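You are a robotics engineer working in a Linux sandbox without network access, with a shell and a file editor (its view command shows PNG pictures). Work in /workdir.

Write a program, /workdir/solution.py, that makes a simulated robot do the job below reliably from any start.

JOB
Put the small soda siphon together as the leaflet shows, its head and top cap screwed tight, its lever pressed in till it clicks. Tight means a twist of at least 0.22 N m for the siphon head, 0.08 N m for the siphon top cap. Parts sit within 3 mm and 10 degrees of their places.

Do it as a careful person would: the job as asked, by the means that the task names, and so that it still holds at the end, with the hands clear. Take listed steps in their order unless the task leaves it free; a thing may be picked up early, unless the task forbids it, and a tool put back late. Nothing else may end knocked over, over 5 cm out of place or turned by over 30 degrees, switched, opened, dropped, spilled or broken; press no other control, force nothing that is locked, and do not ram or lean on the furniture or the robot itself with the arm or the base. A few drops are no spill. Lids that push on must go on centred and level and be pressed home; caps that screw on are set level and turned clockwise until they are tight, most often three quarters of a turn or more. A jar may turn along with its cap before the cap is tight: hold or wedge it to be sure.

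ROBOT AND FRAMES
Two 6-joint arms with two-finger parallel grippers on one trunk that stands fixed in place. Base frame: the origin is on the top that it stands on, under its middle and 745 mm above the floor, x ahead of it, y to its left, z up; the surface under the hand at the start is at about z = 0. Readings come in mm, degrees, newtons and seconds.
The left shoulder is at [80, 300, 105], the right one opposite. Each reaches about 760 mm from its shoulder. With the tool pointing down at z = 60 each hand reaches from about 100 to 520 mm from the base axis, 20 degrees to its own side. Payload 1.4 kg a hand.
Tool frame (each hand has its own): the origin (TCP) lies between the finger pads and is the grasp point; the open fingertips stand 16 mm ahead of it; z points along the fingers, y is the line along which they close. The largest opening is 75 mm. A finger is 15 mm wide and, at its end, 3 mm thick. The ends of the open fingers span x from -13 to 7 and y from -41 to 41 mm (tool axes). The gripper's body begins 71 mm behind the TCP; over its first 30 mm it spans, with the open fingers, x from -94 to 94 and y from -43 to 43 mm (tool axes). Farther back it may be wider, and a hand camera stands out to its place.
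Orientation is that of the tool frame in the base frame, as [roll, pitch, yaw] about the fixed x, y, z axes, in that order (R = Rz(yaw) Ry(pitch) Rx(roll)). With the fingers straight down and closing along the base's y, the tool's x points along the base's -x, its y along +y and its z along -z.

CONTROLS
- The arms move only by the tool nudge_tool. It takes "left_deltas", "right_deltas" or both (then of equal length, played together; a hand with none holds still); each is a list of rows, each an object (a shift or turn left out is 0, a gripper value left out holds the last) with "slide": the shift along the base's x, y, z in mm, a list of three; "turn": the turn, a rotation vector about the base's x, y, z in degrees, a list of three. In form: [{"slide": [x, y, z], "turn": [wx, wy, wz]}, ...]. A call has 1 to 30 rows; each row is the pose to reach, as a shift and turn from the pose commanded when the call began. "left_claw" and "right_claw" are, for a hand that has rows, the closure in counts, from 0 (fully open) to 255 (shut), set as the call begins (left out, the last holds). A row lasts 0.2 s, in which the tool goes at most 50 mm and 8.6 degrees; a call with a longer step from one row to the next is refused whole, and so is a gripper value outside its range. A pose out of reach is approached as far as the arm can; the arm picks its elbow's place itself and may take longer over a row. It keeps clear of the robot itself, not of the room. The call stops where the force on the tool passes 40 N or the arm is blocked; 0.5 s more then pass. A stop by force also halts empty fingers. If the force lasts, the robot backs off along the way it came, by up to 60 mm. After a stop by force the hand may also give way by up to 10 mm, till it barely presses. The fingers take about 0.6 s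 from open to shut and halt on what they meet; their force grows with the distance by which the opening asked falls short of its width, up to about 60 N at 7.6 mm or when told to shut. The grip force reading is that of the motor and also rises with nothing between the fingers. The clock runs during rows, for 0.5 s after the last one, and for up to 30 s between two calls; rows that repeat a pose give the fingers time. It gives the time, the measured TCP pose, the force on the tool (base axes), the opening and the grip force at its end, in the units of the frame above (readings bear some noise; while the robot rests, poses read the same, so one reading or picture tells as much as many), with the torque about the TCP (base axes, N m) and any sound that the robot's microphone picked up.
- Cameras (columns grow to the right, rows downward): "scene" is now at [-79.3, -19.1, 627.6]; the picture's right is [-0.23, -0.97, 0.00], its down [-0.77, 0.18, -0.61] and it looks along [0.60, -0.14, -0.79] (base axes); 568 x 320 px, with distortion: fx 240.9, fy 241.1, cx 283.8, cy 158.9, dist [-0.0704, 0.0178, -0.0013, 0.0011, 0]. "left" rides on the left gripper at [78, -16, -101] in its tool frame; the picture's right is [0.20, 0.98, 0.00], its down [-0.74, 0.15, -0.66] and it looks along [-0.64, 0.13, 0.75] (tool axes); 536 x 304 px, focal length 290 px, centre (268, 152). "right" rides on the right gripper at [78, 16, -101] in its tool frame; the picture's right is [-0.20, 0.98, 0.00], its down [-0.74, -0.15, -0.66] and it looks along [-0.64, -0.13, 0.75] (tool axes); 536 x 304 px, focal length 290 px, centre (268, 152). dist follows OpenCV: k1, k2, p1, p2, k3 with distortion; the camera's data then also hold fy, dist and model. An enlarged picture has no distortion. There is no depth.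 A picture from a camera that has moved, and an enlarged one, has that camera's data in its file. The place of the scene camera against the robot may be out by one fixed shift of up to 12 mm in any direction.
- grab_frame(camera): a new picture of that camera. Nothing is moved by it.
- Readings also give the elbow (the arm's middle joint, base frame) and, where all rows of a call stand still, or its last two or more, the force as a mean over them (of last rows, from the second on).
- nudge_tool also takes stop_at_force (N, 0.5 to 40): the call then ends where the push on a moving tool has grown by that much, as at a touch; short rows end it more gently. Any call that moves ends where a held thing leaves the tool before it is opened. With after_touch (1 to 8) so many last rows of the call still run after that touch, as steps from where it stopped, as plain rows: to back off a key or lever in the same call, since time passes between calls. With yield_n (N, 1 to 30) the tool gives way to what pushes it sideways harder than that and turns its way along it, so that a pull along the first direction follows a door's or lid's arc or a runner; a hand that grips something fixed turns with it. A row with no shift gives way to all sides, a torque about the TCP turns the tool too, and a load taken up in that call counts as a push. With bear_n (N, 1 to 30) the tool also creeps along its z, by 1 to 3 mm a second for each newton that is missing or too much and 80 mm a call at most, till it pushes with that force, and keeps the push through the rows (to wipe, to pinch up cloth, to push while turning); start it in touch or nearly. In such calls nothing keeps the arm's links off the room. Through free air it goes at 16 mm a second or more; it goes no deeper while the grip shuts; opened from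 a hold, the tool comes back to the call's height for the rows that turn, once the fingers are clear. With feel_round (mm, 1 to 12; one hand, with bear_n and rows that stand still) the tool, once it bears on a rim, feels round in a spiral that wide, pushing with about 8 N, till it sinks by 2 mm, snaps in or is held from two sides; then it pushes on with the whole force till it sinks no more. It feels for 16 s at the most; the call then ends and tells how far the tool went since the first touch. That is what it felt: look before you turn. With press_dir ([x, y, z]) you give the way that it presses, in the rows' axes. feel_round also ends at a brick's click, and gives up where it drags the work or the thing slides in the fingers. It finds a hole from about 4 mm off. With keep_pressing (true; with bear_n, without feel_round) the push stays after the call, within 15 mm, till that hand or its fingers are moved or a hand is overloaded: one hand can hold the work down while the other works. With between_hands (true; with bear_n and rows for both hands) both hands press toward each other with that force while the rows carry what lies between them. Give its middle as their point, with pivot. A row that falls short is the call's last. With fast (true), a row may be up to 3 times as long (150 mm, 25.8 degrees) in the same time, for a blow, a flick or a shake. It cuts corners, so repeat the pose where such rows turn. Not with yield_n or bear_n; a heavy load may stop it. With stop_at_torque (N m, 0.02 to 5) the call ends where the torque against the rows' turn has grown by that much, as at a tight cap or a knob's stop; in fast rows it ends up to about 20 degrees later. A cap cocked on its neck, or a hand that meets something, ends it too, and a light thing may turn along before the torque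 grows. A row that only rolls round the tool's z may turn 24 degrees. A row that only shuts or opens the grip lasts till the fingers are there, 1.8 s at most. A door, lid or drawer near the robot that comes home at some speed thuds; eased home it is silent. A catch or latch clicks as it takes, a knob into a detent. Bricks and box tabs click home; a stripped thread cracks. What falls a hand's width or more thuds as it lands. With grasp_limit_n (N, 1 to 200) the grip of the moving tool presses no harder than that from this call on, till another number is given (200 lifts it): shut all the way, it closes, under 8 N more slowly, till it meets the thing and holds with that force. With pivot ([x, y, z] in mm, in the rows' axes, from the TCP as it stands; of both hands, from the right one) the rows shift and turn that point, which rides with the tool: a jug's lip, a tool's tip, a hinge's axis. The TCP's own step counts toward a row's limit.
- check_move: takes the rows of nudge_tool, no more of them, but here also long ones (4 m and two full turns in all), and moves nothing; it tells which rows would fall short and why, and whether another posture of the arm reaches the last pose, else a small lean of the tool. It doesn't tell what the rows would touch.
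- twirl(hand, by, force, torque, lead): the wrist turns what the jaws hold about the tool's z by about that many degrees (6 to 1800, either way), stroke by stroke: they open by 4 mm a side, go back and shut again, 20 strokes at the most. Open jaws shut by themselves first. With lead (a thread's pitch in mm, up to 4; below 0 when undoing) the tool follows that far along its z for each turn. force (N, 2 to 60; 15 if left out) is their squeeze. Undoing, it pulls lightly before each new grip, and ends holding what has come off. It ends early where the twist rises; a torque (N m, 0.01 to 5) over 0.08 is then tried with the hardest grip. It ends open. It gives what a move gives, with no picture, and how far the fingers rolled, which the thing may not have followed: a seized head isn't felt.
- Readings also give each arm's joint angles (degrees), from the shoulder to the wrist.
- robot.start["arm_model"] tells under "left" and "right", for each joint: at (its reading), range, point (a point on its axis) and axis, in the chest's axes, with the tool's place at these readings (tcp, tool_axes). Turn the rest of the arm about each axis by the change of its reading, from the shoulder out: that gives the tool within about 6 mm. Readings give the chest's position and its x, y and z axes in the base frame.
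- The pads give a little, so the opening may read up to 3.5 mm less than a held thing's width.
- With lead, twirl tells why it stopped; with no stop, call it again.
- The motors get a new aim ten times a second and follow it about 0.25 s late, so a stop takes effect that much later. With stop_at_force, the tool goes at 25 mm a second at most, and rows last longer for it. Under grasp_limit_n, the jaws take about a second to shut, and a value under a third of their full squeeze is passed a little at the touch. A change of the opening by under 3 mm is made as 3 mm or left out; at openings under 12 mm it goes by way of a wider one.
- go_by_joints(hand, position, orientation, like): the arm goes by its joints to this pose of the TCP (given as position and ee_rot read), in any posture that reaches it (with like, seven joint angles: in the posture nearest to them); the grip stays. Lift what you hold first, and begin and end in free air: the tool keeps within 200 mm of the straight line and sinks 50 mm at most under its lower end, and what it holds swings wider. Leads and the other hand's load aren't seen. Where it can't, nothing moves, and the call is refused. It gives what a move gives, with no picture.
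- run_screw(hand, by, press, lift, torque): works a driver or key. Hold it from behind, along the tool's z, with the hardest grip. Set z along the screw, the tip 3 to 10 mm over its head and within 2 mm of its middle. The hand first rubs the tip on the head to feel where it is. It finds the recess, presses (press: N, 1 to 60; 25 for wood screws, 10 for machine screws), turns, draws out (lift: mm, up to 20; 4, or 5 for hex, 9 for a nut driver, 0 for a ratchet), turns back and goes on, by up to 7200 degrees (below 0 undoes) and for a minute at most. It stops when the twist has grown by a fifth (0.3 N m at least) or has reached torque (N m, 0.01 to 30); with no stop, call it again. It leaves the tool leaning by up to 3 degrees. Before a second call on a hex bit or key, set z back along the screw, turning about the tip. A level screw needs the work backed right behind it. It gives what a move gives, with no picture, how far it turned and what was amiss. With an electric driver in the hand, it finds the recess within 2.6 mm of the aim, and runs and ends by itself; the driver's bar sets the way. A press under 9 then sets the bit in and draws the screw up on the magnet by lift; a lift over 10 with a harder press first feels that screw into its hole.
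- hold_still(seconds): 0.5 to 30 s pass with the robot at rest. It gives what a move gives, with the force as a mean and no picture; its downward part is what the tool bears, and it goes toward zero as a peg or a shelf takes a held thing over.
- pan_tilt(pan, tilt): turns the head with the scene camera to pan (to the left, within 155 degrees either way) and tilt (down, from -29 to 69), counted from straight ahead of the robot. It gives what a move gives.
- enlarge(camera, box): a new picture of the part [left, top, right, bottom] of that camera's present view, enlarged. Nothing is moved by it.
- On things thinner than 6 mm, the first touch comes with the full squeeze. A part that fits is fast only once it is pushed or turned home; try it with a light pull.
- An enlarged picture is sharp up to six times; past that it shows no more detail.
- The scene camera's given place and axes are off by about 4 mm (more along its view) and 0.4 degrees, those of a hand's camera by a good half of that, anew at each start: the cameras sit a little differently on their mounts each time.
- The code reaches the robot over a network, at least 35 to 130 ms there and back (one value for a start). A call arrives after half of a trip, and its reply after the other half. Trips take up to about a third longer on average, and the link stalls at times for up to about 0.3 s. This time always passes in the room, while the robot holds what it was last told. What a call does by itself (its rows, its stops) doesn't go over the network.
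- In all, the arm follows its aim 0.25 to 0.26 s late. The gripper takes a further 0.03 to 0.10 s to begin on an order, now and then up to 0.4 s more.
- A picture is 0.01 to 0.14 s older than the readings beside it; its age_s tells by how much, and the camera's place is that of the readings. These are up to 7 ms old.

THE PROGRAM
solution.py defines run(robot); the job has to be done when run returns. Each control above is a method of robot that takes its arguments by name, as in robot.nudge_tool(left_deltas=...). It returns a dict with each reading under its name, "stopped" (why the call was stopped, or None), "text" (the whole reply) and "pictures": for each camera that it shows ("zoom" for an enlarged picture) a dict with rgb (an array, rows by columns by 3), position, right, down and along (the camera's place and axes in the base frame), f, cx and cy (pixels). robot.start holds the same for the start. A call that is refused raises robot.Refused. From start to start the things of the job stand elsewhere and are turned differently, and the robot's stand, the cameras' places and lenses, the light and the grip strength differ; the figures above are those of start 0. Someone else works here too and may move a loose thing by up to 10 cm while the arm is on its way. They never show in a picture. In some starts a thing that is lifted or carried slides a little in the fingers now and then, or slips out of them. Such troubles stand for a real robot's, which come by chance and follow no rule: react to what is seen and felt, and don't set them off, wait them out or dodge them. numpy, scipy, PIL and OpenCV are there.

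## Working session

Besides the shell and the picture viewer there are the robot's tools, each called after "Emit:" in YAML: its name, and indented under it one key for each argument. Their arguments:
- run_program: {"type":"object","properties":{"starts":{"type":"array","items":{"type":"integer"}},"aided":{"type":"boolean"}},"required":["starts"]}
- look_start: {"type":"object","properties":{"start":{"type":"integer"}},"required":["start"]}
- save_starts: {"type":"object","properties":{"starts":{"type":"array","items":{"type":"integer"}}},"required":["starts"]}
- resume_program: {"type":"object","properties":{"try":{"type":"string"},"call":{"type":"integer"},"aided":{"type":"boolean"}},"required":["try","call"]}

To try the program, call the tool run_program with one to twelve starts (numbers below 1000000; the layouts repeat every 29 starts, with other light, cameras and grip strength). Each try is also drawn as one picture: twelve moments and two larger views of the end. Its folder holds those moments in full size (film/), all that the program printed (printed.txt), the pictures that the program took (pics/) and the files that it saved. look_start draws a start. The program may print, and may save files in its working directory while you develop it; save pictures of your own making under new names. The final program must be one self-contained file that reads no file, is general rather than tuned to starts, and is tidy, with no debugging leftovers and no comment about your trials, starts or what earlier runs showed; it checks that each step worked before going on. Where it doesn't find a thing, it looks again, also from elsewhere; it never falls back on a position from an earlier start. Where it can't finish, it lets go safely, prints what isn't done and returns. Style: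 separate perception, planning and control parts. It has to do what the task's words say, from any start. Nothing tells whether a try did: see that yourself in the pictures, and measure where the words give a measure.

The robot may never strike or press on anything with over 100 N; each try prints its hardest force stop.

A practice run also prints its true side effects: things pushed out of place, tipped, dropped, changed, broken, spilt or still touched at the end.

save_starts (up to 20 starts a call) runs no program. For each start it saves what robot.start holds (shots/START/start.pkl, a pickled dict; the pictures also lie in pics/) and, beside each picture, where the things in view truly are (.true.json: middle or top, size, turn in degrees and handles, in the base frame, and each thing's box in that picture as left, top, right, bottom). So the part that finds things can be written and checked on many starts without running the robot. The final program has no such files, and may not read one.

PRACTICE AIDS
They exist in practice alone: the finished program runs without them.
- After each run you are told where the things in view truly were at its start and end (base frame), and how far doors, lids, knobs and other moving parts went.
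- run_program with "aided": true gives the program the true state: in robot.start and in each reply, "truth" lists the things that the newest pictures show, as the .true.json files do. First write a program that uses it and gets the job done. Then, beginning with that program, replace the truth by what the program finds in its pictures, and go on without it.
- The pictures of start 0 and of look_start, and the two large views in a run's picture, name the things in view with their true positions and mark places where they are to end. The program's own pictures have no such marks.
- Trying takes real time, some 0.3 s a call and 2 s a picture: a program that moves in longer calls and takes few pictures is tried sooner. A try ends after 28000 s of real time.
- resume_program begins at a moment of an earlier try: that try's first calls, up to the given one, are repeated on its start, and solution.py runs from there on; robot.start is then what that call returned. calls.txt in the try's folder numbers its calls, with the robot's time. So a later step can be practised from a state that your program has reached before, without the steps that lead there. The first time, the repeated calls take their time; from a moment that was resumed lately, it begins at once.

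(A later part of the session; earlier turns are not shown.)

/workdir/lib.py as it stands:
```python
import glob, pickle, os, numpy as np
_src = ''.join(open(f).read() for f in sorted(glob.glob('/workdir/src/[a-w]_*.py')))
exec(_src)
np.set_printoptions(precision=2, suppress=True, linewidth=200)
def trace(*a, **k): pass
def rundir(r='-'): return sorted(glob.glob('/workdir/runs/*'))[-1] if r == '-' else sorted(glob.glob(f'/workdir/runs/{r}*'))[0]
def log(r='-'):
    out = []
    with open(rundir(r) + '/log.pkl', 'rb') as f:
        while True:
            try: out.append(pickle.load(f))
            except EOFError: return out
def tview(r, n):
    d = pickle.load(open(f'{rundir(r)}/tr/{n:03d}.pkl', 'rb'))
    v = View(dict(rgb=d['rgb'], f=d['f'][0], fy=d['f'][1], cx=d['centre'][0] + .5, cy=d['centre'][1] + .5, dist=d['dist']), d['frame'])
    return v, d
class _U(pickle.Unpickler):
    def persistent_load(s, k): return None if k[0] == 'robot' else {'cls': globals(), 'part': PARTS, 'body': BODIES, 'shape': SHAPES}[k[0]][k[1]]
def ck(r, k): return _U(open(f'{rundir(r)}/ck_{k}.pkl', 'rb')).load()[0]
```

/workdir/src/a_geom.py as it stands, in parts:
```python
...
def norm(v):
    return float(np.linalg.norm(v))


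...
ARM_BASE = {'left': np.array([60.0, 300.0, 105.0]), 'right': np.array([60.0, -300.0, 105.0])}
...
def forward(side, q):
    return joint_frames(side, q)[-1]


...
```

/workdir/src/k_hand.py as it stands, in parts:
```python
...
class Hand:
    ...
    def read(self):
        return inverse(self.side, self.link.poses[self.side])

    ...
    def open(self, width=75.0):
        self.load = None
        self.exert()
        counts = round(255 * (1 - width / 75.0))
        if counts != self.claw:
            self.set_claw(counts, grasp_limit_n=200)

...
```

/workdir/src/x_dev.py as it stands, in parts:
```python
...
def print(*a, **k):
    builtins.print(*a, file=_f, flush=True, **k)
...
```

View /workdir/runs/057_start7/film.png

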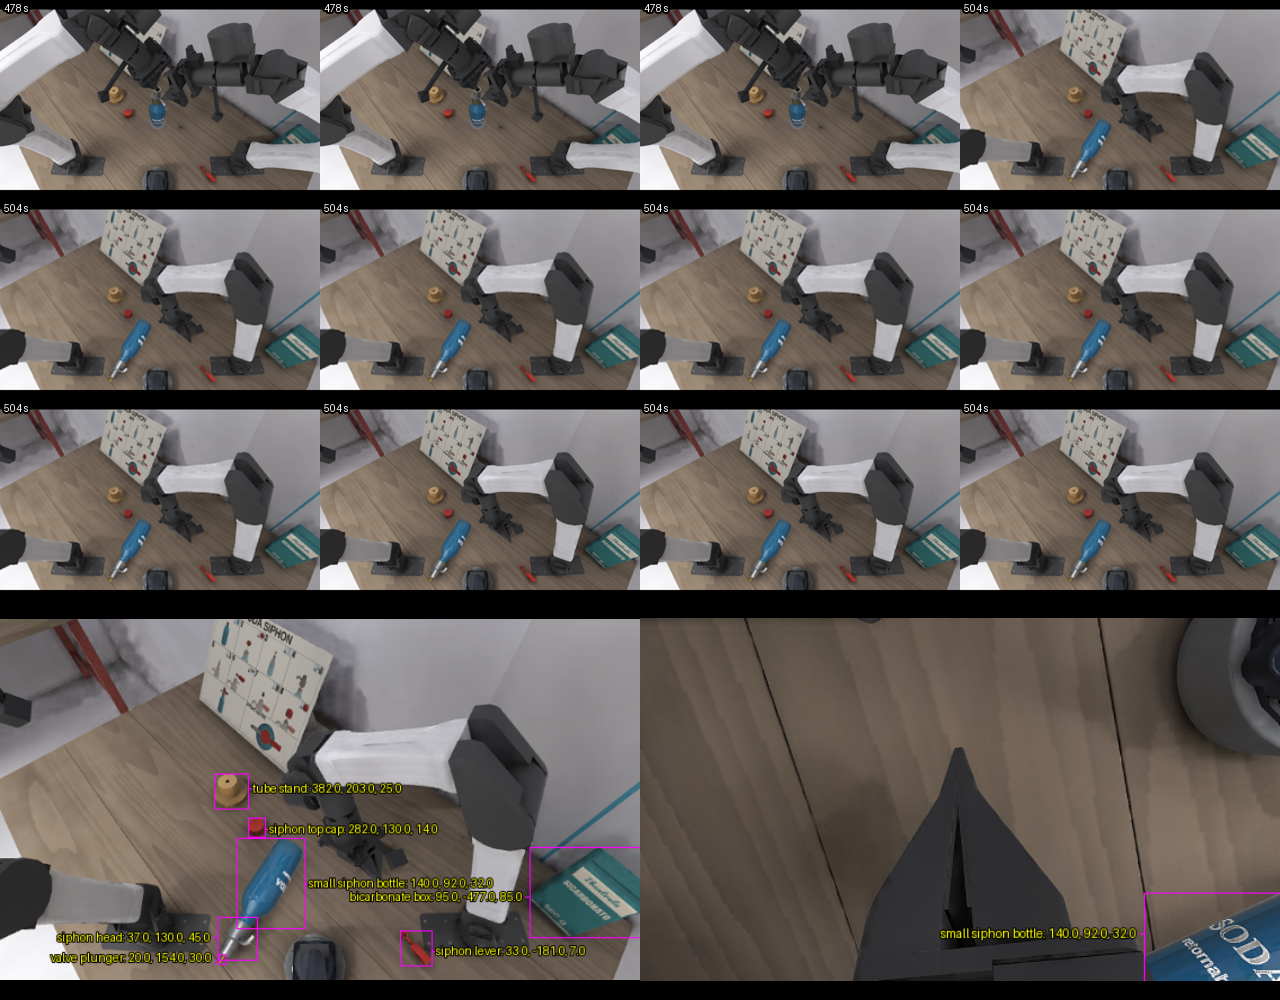

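```bash
cd /workdir && cat > t1.py <<'E'
from lib import *
import glob
rows=[]
for d in sorted(glob.glob('runs/05[23]_*')):
    for e in log(d[5:]):
        if e['load'] in (None,'seal','plunger','spring','lever') and e['w']>3 and not e['stopped'] and (e['load'] or e['w']>74 or True):
            a=e['aims'][-1]; T=forward(e['side'],e['q']); A=forward(e['side'],a)
            r=norm((T[:3,3]-ARM_BASE[e['side']])[:2])
            if e['load'] is None and 22<e['w']<36 or (e['load'] is None and 60<e['w']<68): continue
            rows.append((r,norm(T[:3,3]-A[:3,3]),*(T[:3,3]-A[:3,3]),*(e['q']-a),len(e['aims']),d,e['t']))
R=np.array([r[:12] for r in rows])
for lo in range(100,800,50):
    k=(R[:,0]>=lo)&(R[:,0]<lo+50)
    if k.sum()>3: print(lo,k.sum(),np.percentile(R[k,1],[50,90,99,100]).round(1),'z',np.percentile(R[k,4],[1,50,99]).round(1),'q',np.percentile(np.abs(R[k,5:11]),99,axis=0).round(1))
for r in rows:
    if r[1]>8: print(r[12][5:],r[13],np.round(r[:11],1))
E
python3 t1.py | head -60; grep -l "held back" runs/053*/out.txt
```

```text
100 7 [1.9 2.7 2.8 2.8] z [-2.6 -0.2  0.9] q [0.7 0.3 0.7 0.5 0.4 0.6]
150 72 [1.8 3.  3.8 4. ] z [-1.8  0.9  2.4] q [1.1 1.1 0.6 1.1 0.9 1.5]
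200 421 [1.7 3.1 6.4 9.5] z [-3.5 -0.   2.5] q [2.4 1.3 2.4 1.4 2.2 0.8]
250 463 [ 1.7  3.8 46.3 68.5] z [-3.3 -0.1 34.1] q [1.5 2.2 2.7 7.3 2.8 2.5]
300 1183 [ 1.5  3.2  8.3 64.7] z [-4.4 -0.3  3.9] q [1.3 1.  1.4 1.8 2.5 1.8]
350 2394 [ 1.7  5.  38.9 83.9] z [-4.6 -0.3 32.3] q [1.1 2.1 2.4 5.6 2.  1.1]
400 811 [ 2.   3.8 59.8 86.9] z [-4.6  0.3 50.7] q [0.4 3.5 2.7 8.1 0.9 0.7]
450 273 [2.1 4.  6.2 7.1] z [-5.7  0.1  4.8] q [0.5 1.2 1.5 1.2 0.9 0.7]
500 137 [2.6 4.5 5.8 7.2] z [-5.5  1.4  4.7] q [0.4 0.9 0.9 0.9 0.6 0.6]
550 73 [2.6 4.7 6.6 7.3] z [-6.5  0.9  4.9] q [0.3 0.7 0.9 0.8 0.5 0.4]
600 32 [2.5 3.8 4.9 5.2] z [-0.2  1.6  4. ] q [0.4 0.6 0.7 0.8 0.6 0.4]
650 8 [7.  8.4 8.8 8.9] z [-6.5  3.7  6.2] q [0.4 1.9 2.3 1.4 1.3 0.3]
700 8 [ 7.1 10.  10.8 10.8] z [-7.2  1.3 10. ] q [0.4 2.1 3.1 1.5 1.5 0.3]
052_start1 515.0 [347.1   8.7   7.5  -4.1   1.7  -0.7   0.1  -0.4   0.1   1.7   1.5]
052_start1 518.4 [348.8   8.3   5.6  -6.   -1.7  -0.9  -0.3   0.5  -0.1   1.8   1.9]
052_start1 526.7 [338.3   8.3   7.5  -3.6   0.2  -0.7   0.5  -0.3  -0.4   1.4   1.4]
052_start1 530.0 [336.2   9.7   6.7  -6.7  -1.8  -1.3  -0.    0.    0.5   1.4   1.7]
052_start1 530.9 [336.    9.6   6.5  -6.8  -1.7  -1.3  -0.1   0.    0.5   1.2   1.7]
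052_start10 643.2 [353.3  27.8  10.4  10.8  23.4  -0.3  -1.2  -1.9  -3.3  -0.1  -0.1]
052_start10 644.6 [353.   40.7  14.4  18.2  33.4   0.   -2.1  -2.4  -5.3   0.2   0.1]
052_start10 646.0 [352.5  52.9  20.2  24.4  42.3  -0.   -2.6  -3.3  -6.9   0.3  -0.1]
052_start10 647.4 [351.5  64.4  25.7  30.6  50.5  -0.1  -3.4  -3.8  -8.8   0.2  -0.2]
052_start10 648.7 [351.6  75.6  31.1  38.8  57.    0.2  -3.9  -4.5 -10.6   0.6  -0.1]
052_start11 682.3 [302.4  23.5   8.2 -11.4  18.8   0.2  -1.1  -1.7  -3.    0.2   0.2]
052_start11 683.7 [302.   34.5  12.4 -17.7  26.8   0.2  -1.9  -2.   -5.    0.2   0.2]
052_start11 685.1 [301.3  45.1  16.8 -23.9  34.3   0.3  -2.5  -2.6  -6.6   0.3   0.3]
052_start11 686.5 [300.9  55.5  21.2 -30.9  40.9   0.2  -3.   -3.4  -8.2   0.3   0.3]
052_start11 687.9 [301.3  64.7  25.7 -38.9  44.8   0.1  -3.4  -3.7 -10.1   0.2   0.2]
052_start3 630.4 [351.9  27.7   9.1  11.8  23.4   0.2  -1.4  -1.5  -3.7   1.4   0.3]
052_start3 631.8 [351.7  40.7  13.7  18.4  33.5   0.3  -1.8  -2.6  -5.1   1.8   0.1]
052_start3 633.3 [350.5  52.4  19.9  23.5  42.5  -0.   -2.7  -3.   -6.9   2.2   0.1]
052_start3 634.6 [350.4  63.8  24.4  31.4  50.    0.2  -3.1  -3.9  -8.5   2.9   0.2]
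052_start3 1030.3 [337.8   8.4   2.6   3.6  -7.1   1.2  -0.5   1.8  -0.6   1.5   0.4]
052_start3 1175.2 [352.9   8.1   2.    5.9  -5.2   1.5  -0.9   1.6  -0.3   2.1   0.3]
052_start3 1176.0 [352.9   8.1   2.    5.9  -5.2   1.5  -0.9   1.6  -0.3   2.1   0.3]
052_start3 1179.5 [335.5   8.3   3.    1.8  -7.6   1.5  -0.1   1.4  -0.7   1.8   0.3]
052_start3 1219.9 [231.    9.5   2.5   3.3  -8.5   2.6   0.2   1.    0.7   2.5   0.1]
052_start3 1220.7 [231.    9.3   2.5   3.1  -8.4   2.5   0.3   1.    0.8   2.4   0. ]
052_start4 712.2 [360.3  25.6   9.1 -10.2  21.7  -0.2  -1.   -2.3  -2.4  -0.4   0.3]
052_start4 713.6 [360.6  37.6  15.1 -15.3  30.9  -0.1  -1.8  -2.7  -4.3  -0.7   0.3]
052_start4 714.9 [360.5  49.   20.6 -20.8  39.3  -0.2  -2.8  -3.   -6.3  -0.9   0.4]
052_start4 716.3 [359.2  59.1  25.3 -25.8  46.8  -0.1  -3.6  -3.6  -7.7  -1.    0.4]
052_start4 717.7 [358.5  69.3  30.5 -31.5  53.7  -0.1  -4.3  -4.1  -9.3  -1.    0.4]
052_start4 1105.2 [377.6   8.8  -8.6   0.4  -1.6   1.1  -0.7   0.7   0.6   0.7   0.4]
052_start4 1113.0 [359.1   9.6  -9.   -3.   -1.4  -0.8  -0.1  -0.5   3.8   2.4   5.9]
052_start4 1135.5 [366.5  10.7 -10.   -3.5   1.9  -0.6   1.   -1.8   3.3   2.6   4.3]
052_start4 1136.3 [366.6   9.8  -9.2  -2.9   1.9  -0.4   1.   -1.8   3.3   2.6   4.4]
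052_start6 714.2 [257.1  25.6  11.8  -8.8  21.    0.3  -0.9  -2.   -3.2  -0.2   0.4]
052_start6 715.5 [256.6  36.8  17.4 -15.   28.7  -0.   -1.7  -2.3  -5.5  -0.5   0.4]
052_start6 716.9 [256.3  46.9  23.9 -21.1  34.4  -0.1  -2.   -2.9  -7.3  -0.6   0.3]
052_start6 718.3 [256.2  57.8  30.9 -27.3  40.5   0.2  -2.4  -3.5  -9.3  -0.4   0.4]
052_start6 719.6 [256.2  68.5  37.8 -34.1  45.9   0.2  -2.8  -4.1 -11.3  -0.4   0.3]
052_start8 600.4 [275.   23.7  10.8 -10.   18.5  -0.3  -1.6  -1.   -4.   -0.2  -0.2]
052_start8 601.7 [275.   35.2  17.6 -15.   26.5  -0.2  -2.   -1.7  -5.7  -0.   -0. ]
052_start8 603.1 [274.3  46.   23.7 -20.   33.9  -0.3  -2.5  -2.5  -7.3  -0.2  -0. ]
052_start8 604.4 [274.1  55.6  30.7 -25.5  38.8  -0.3  -2.9  -2.9  -9.2  -0.2  -0. ]
052_start8 605.8 [274.4  65.9  37.6 -32.1  43.5  -0.4  -3.   -3.8 -10.8  -0.1  -0. ]
052_start9 666.2 [364.1  26.7  10.7  -9.   22.7   0.2  -1.5  -1.7  -3.1  -0.1   0.2]
052_start9 667.6 [364.1  38.7  15.8 -14.5  32.2   0.1  -2.2  -2.4  -4.7  -0.4   0.2]
052_start9 669.0 [364.1  50.6  21.5 -20.1  41.2   0.1  -2.8  -3.4  -6.1  -0.5   0.3]
runs/053_start12/out.txtException ignored on flushing sys.stdout:
BrokenPipeError: [Errno 32] Broken pipe
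```

```bash
cd /workdir && grep -n -B12 -A6 "held back" runs/053_start12/out.txt | cut -c1-170 | head -70; grep -n "def joints_for" -B32 -A22 src/e_calib.py
```

```text
26-at grasp t52.8 left p [276.14 380.5  107.44] lag [-0.34 -0.68  0.76] E [ 1.34  1.93 -1.67 -0.11] F [-1.1 -1.2 -1.3] M [-0.01 -0.03  0.06] w 74.9 0.1 None {}
27-lifted t56.3 left p [275.1  380.36 124.86] lag [-1.35  0.31 -2.64] E [-1.02 -1.44  5.17  0.07] F [ 0.1  0.5 -5.2] M [-0.02 -0.04 -0.01] w 65.3 45.6 None {}
28-  # 22 inspect bottle 0.67 n147 [277.35 385.71  16.29] axis [ 0.   -0.74]
29-   in hand change [-0.04 -0.72  0.07] [1.16 0.08 0.25]
30-  STOPPED 43 stopped in row 5 (left hand): the held thing left the tool; the commanded pose is now the measured one
31-Trouble: the left hand was stopped: stopped in row 5 (left hand): the held thing left the tool; the commanded pose is now the measured one
32-  gone []
33-  # 23 examine bottle c1.00 0.71 n80 [275.51 384.02  -0.07] axis [-0.09 -0.37]
34-site [340. -40.   0.] [275.39 383.5    0.  ]
35-approach bottle right 6 merit 35 lean 76 [70.01 57.53 54.41 -5.31 -6.27 -0.17]
36-  # 24 sight bottle 0.75 n101 [273.2  386.21   3.55] axis [ 0.31 -0.14]
37-  # 25 sight bottle 0.76 n154 [273.02 386.37  -0.04] axis [-0.12 -0.44]
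38:Trouble: the right hand is held back
39-  gone ['bottle']
40-  # 26 examine bottle c1.00 0.61 n98 [274.08 383.28  -0.05] axis [-0.3  -0.53]
41-site [340. -40.   0.] [273.66 382.54   0.  ]
42-approach bottle right 6 merit 28 lean 76 [70.1  56.98 54.79 -5.29 -5.94  0.24]
43-  # 27 sight bottle 0.73 n118 [276.61 384.85   1.76] axis [-0.25 -0.88]
44-  # 28 sight bottle 0.75 n157 [278.01 384.31  -0.9 ] axis [-0.49 -1.06]
45:Trouble: the right hand is held back
46-  gone ['bottle']
47-  # 29 examine bottle c1.00 0.62 n107 [274.67 383.1   -0.01] axis [-0.3  -0.63]
48-site [340. -40.   0.] [274.25 382.22   0.  ]
49-approach bottle left 6 merit 28 lean 60 [ -4.45 -48.7  152.74  27.6  -42.01 -29.33]
50-  # 30 sight bottle 0.80 n120 [275.43 382.68  -0.1 ] axis [1.   0.56]
51-  # 31 sight bottle 0.74 n160 [275.69 383.82   0.2 ] axis [0.51 0.58]
1-
2-
3-# =====================================================================================
4-# Perception: where the hands truly are, learnt from things that stand on the table
5-# =====================================================================================
6-
7-class ArmModel:
8-    """The errors of an arm's readings: six joint offsets, then a shift and a turn each of its base and of its tool."""
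9-
10-    MEAN = np.array([-0.15, 0.9, -0.2, 0, 0, 0, 0, 0, -3, -0.1, -0.8, -0.1, -0.9, 0.2, -2.5, 0, 0.4, 0])
11-    SPREAD = np.array([0.4, 0.5, 0.4, 2.5, 2.5, 2.5, 12, 12, 12, 0.4, 0.3, 0.3, 0.7, 0.7, 0.7, 0.25, 0.25, 0.25])
12-
13-    def __init__(self, side):
14-        self.side = side
15-        self.set(self.MEAN.copy())
16-
17-    def set(self, values):
18-        self.values, self.offsets = values, values[:6]
19-        self.base = shifted(turned(np.eye(4), rot(values[9:12]), ARM_BASE[self.side]), values[6:9])
20-        self.tool = pose(values[12:15], rot(values[15:18]))
21-
22-    def true_pose(self, joints):
23-        return self.base @ forward(self.side, joints + self.offsets) @ self.tool
24-
25:    def joints_for(self, T):
26-        """The joint readings at which the hand truly has this pose, or None."""
27-        joints = inverse(self.side, inv(self.base) @ T @ inv(self.tool))
28-        return None if joints is None else joints - self.offsets
29-
30-    def predict(self, joints, point, axis):
31-        """Where a point and a direction of the tool's frame truly are, and how these depend on the errors."""
32-        shoulder, elbow, pitch, wrist, tool = (self.base @ F for F in joint_frames(self.side, joints + self.offsets))
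33-        T = tool @ self.tool
34-        foot = ARM_BASE[self.side] + self.values[6:9]
35-        point, axis = apply(T, point), T[:3, :3] @ axis
36-        hinges = [(self.base[:3, 2], foot)] + [(F[:3, 1], F[:3, 3]) for F in (shoulder, elbow, pitch)]
37-        hinges += [(wrist[:3, 0], wrist[:3, 3]), (wrist[:3, 2], wrist[:3, 3])]
38-        hinges += [(a, foot) for a in np.eye(3)] + [(a, T[:3, 3]) for a in T[:3, :3].T]
39-        axes, centres = (np.array(c) for c in zip(*hinges))
40-        turns = np.c_[np.radians(np.cross(axes, point - centres)), np.cross(axes, axis)[:, :2]]
41-        shifts = np.c_[np.vstack([np.eye(3), tool[:3, :3].T]), np.zeros((6, 2))]
42-        return np.r_[point, np.degrees(axis[:2])], np.vstack([turns[:6], shifts[:3], turns[6:9], shifts[3:], turns[9:]]).T
43-
44-
45-class Calibration:
46-    """Both arms' errors, fitted to all sightings of landmarks: upright things of known height that have not moved."""
47-
```

```bash
cd /workdir && for f in runs/04[5-9]*/out.txt runs/05[0-3]*/out.txt; do n=$(grep -c "held thing left\|has left the hand" $f); s=$(grep -c "=== STEP" $f); e=$(grep "^Not done\|^The siphon" $f | cut -c1-40); echo "$f steps $s slips $n $e"; done; grep -h -B3 "STOPPED.*held thing left" runs/*/out.txt | cut -c1-120 | grep -v "^--\|in hand" | head -60
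```

```text
runs/045_start0/out.txt steps 1 slips 0 Not done: put the tube in place; put the
runs/046_start0/out.txt steps 3 slips 2 Not done: screw the head tight; put the 
runs/047_start0/out.txt steps 4 slips 0 Not done: put the lever in place; put th
runs/048_start0/out.txt steps 5 slips 0 The siphon is put together.
runs/049_start10/out.txt steps 8 slips 0 Not done: put the lever in place; put th
runs/049_start2/out.txt steps 12 slips 0 The siphon is put together.
runs/049_start3/out.txt steps 5 slips 0 Not done: put the head in place; screw t
runs/049_start9/out.txt steps 8 slips 0 Not done: put the lever in place; put th
runs/050_start10/out.txt steps 0 slips 0 
runs/051_start10/out.txt steps 0 slips 0 
runs/052_start1/out.txt steps 8 slips 2 Not done: put the lever in place; put th
runs/052_start10/out.txt steps 12 slips 0 The siphon is put together.
runs/052_start11/out.txt steps 12 slips 0 The siphon is put together.
runs/052_start12/out.txt steps 5 slips 0 Not done: put the head in place; screw t
runs/052_start3/out.txt steps 11 slips 3 Not done: screw the cap tight; take the 
runs/052_start4/out.txt steps 12 slips 2 The siphon is put together.
runs/052_start5/out.txt steps 8 slips 2 Not done: put the lever in place; put th
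runs/052_start6/out.txt steps 12 slips 2 The siphon is put together.
runs/052_start8/out.txt steps 12 slips 0 The siphon is put together.
runs/052_start9/out.txt steps 11 slips 2 Not done: screw the cap tight; take the 
runs/053_start1/out.txt steps 12 slips 0 The siphon is put together.
runs/053_start12/out.txt steps 5 slips 2 Not done: put the head in place; screw t
runs/053_start13/out.txt steps 12 slips 0 The siphon is put together.
runs/053_start14/out.txt steps 12 slips 0 The siphon is put together.
runs/053_start15/out.txt steps 12 slips 0 The siphon is put together.
runs/053_start16/out.txt steps 12 slips 0 The siphon is put together.
runs/053_start3/out.txt steps 12 slips 0 The siphon is put together.
runs/053_start5/out.txt steps 12 slips 1 The siphon is put together.
runs/053_start7/out.txt steps 8 slips 0 Not done: put the lever in place; put th
runs/053_start9/out.txt steps 12 slips 0 The siphon is put together.
  # 196 siphon left 0.00 n0 [338.26  57.28   0.  ] axis [0. 0.]
stroke head h 172.5 span 95 short 1.3 twist 0.26 own 0.41 E -0.57 holder -0.24 -0.34 w 24.5
  # 197 siphon left 0.00 n0 [338.26  57.28   0.  ] axis [0. 0.]
  STOPPED 1758 stopped in row 20 (left hand): the held thing left the tool; the commanded pose is now the measured one
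stroke head h 174.0 span 100 short -0.2 twist 0.03 own 0.07 E 0.06 holder -0.09 w 24.5
stroke head h 173.2 span 100 short 1.4 twist 0.33 own 0.31 E -0.47 holder -0.22 w 25.2
stroke head h 172.5 span 100 short 2.1 twist 0.45 own 0.34 E -0.63 holder -0.37 w 25.2
  STOPPED 334 stopped in row 19 (left hand): the held thing left the tool; the commanded pose is now the measured one
stroke head h 172.5 span 100 short 14.4 twist 0.00 own 0.01 E 0.00 holder 0.00 w 0.0
  STOPPED 347 stopped in row 20 (left hand): the held thing left the tool; the commanded pose is now the measured one
stroke cap h 224.4 span 95 short -0.1 twist 0.03 own 0.05 E -0.07 holder 0.03 w 32.7
stroke cap h 224.0 span 95 short 1.5 twist 0.41 own 0.49 E -0.48 holder -0.26 w 33.3
stroke cap h 224.0 span 95 short 1.4 twist 0.41 own 0.50 E -0.48 holder -0.24 w 33.3
  STOPPED 667 stopped in row 20 (left hand): the held thing left the tool; the commanded pose is now the measured one
holding t1047.1 right p [234.68 -22.86 116.09] lag [-0.6   0.62  0.  ] E [ 0.31 -1.81  0.48  0.1 ] F [-0.9 -2.8 -0.7] M 
  # 173 sight bottle 0.59 n328 [236.42  -9.54  -0.18] axis [-0.1  -0.52]
stroke cap h 224.0 span 95 short 2.2 twist 0.41 own 0.42 E -0.57 holder -0.25 w 33.3
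  STOPPED 741 stopped in row 20 (left hand): the held thing left the tool; the commanded pose is now the measured one
  # 174 sight bottle 0.66 n416 [234.32 -15.53  -0.32] axis [ 0.06 -0.21]
holding t1116.9 right p [235.43 -23.79 115.14] lag [0.29 1.45 0.4 ] E [ 2.13 -3.71 -0.06  0.57] F [0.  1.4 0.3] M [ 0.13
  # 175 sight bottle 0.60 n340 [236.    -9.72   0.39] axis [ 0.13 -0.13]
  STOPPED 779 stopped in row 21 (left hand): the held thing left the tool; the commanded pose is now the measured one
stroke cap h 224.9 span 85 short 0.3 twist 0.05 own 0.05 E -0.15 holder 0.04 w 33.0
stroke cap h 224.6 span 85 short 0.7 twist 0.11 own 0.05 E -0.27 holder -0.02 w 33.0
stroke cap h 224.2 span 85 short 1.2 twist 0.39 own 0.47 E -0.37 holder -0.32 w 32.6
  STOPPED 751 stopped in row 19 (right hand): the held thing left the tool; the commanded pose is now the measured one
stroke cap h 224.0 span 85 short -1.8 twist -0.03 own -0.11 E 0.00 holder -0.03 w 0.0
stroke cap h 224.0 span 85 short 0.4 twist 0.18 own 0.21 E -0.23 holder -0.10 w 32.0
stroke cap h 224.0 span 85 short 1.7 twist 0.27 own 0.27 E -0.36 holder -0.18 w 32.6
  STOPPED 777 stopped in row 19 (right hand): the held thing left the tool; the commanded pose is now the measured one
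  gone []
  SOUND 179 thud
  STOPPED 179 stopped in row 9 (left hand): the held thing left the tool; the commanded pose is now the measured one
  # 63 inspect head 0.59 n268 [417.11 103.34  39.63] axis [-17.35 -54.6 ]
  gone []
  STOPPED 185 stopped in row 6 (left hand): the held thing left the tool; the commanded pose is now the measured one
stroke cap h 225.4 span 90 short 0.3 twist 0.06 own 0.07 E -0.08 holder -0.02 w 32.7
stroke cap h 225.0 span 90 short 0.4 twist 0.08 own 0.07 E -0.17 holder 0.01 w 32.7
stroke cap h 224.6 span 90 short 0.7 twist 0.18 own 0.20 E -0.22 holder -0.11 w 32.7
  STOPPED 702 stopped in row 20 (right hand): the held thing left the tool; the commanded pose is now the measured one
stroke cap h 224.0 span 90 short -0.2 twist 0.16 own 0.21 E -0.15 holder -0.12 w 30.2
stroke cap h 224.0 span 90 short -0.1 twist 0.19 own 0.22 E -0.25 holder -0.10 w 29.6
stroke cap h 224.0 span 90 short -0.2 twist 0.17 own 0.23 E -0.20 holder -0.07 w 29.6
  STOPPED 809 stopped in row 19 (right hand): the held thing left the tool; the commanded pose is now the measured one
lifted t56.3 left p [275.1  380.36 124.86] lag [-1.35  0.31 -2.64] E [-1.02 -1.44  5.17  0.07] F [ 0.1  0.5 -5.2] M [-0.
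  # 22 inspect bottle 0.67 n147 [277.35 385.71  16.29] axis [ 0.   -0.74]
  STOPPED 43 stopped in row 5 (left hand): the held thing left the tool; the commanded pose is now the measured one
```

```bash
cd /workdir && for f in runs/05[0-3]*/out.txt; do python3 - $f <<'E'
import sys,re
L=open(sys.argv[1]).read().split('\n'); o=[]
for i,l in enumerate(L):
    if 'in hand change' in l:
        v=[float(x) for x in re.findall(r'-?\d+\.?\d*',l)]
        if max(map(abs,v[3:]))>2.5 or max(map(abs,v[:3]))>5: o.append(L[i-1].split()[3]+' '+' '.join(f'{x:.0f}' for x in v))
print(sys.argv[1][5:-8],' | '.join(o)[:230])
E
done
```

```text
050_start10 
051_start10 
052_start1 seal -0 -0 0 -4 -0 5 | tube 0 0 -0 -3 0 2
052_start10 seal -0 -1 0 -2 -0 3 | plunger -0 -0 0 1 0 -3
052_start11 seal -0 0 0 -2 0 3 | plunger 0 -0 -0 0 0 -4 | plunger -0 0 0 -2 -1 3
052_start12 bottle -0 -2 0 4 -0 -1 | bottle -0 2 0 -3 0 1 | seal 0 -0 -0 -3 1 5 | tube 0 1 -1 -2 0 4 | head 2 -1 -2 8 -0 11
052_start3 seal 1 -0 -0 -2 0 3 | tube 0 -0 -0 -3 0 1
052_start4 lever 0 1 -0 3 -0 -3
052_start5 
052_start6 seal -1 -1 1 -4 -1 3
052_start8 seal 0 -0 -0 -2 0 4 | tube 0 -0 -1 -5 0 5
052_start9 
053_start1 seal -0 -1 0 -4 -1 4 | tube -0 0 0 -3 0 4 | spring 1 7 -1 -3 1 6
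053_start12 bottle -0 -3 0 4 0 1 | seal 0 0 -0 -2 0 4 | seal -0 -1 0 -2 0 4 | tube 0 0 -1 -3 0 3
053_start13 lever 0 1 0 -0 -0 -3
053_start14 tube 0 1 -1 -3 -0 4
053_start15 seal 0 -0 -0 -2 0 3 | spring -0 9 0 -2 -0 4
053_start16 tube -0 -0 0 0 0 4
053_start3 seal 0 -0 -0 -1 0 3
053_start5 seal -3 -1 1 -2 -0 3 | tube -0 -0 1 -2 -0 3 | tube 0 13 -2 1 0 -1 | tube -0 8 1 1 0 -2 | tube 0 9 2 0 0 -1 | lever 1 0 -1 0 0 -4
053_start7 
053_start9 plunger -0 0 0 -0 -0 -4 | spring 0 1 -0 3 1 -3
```

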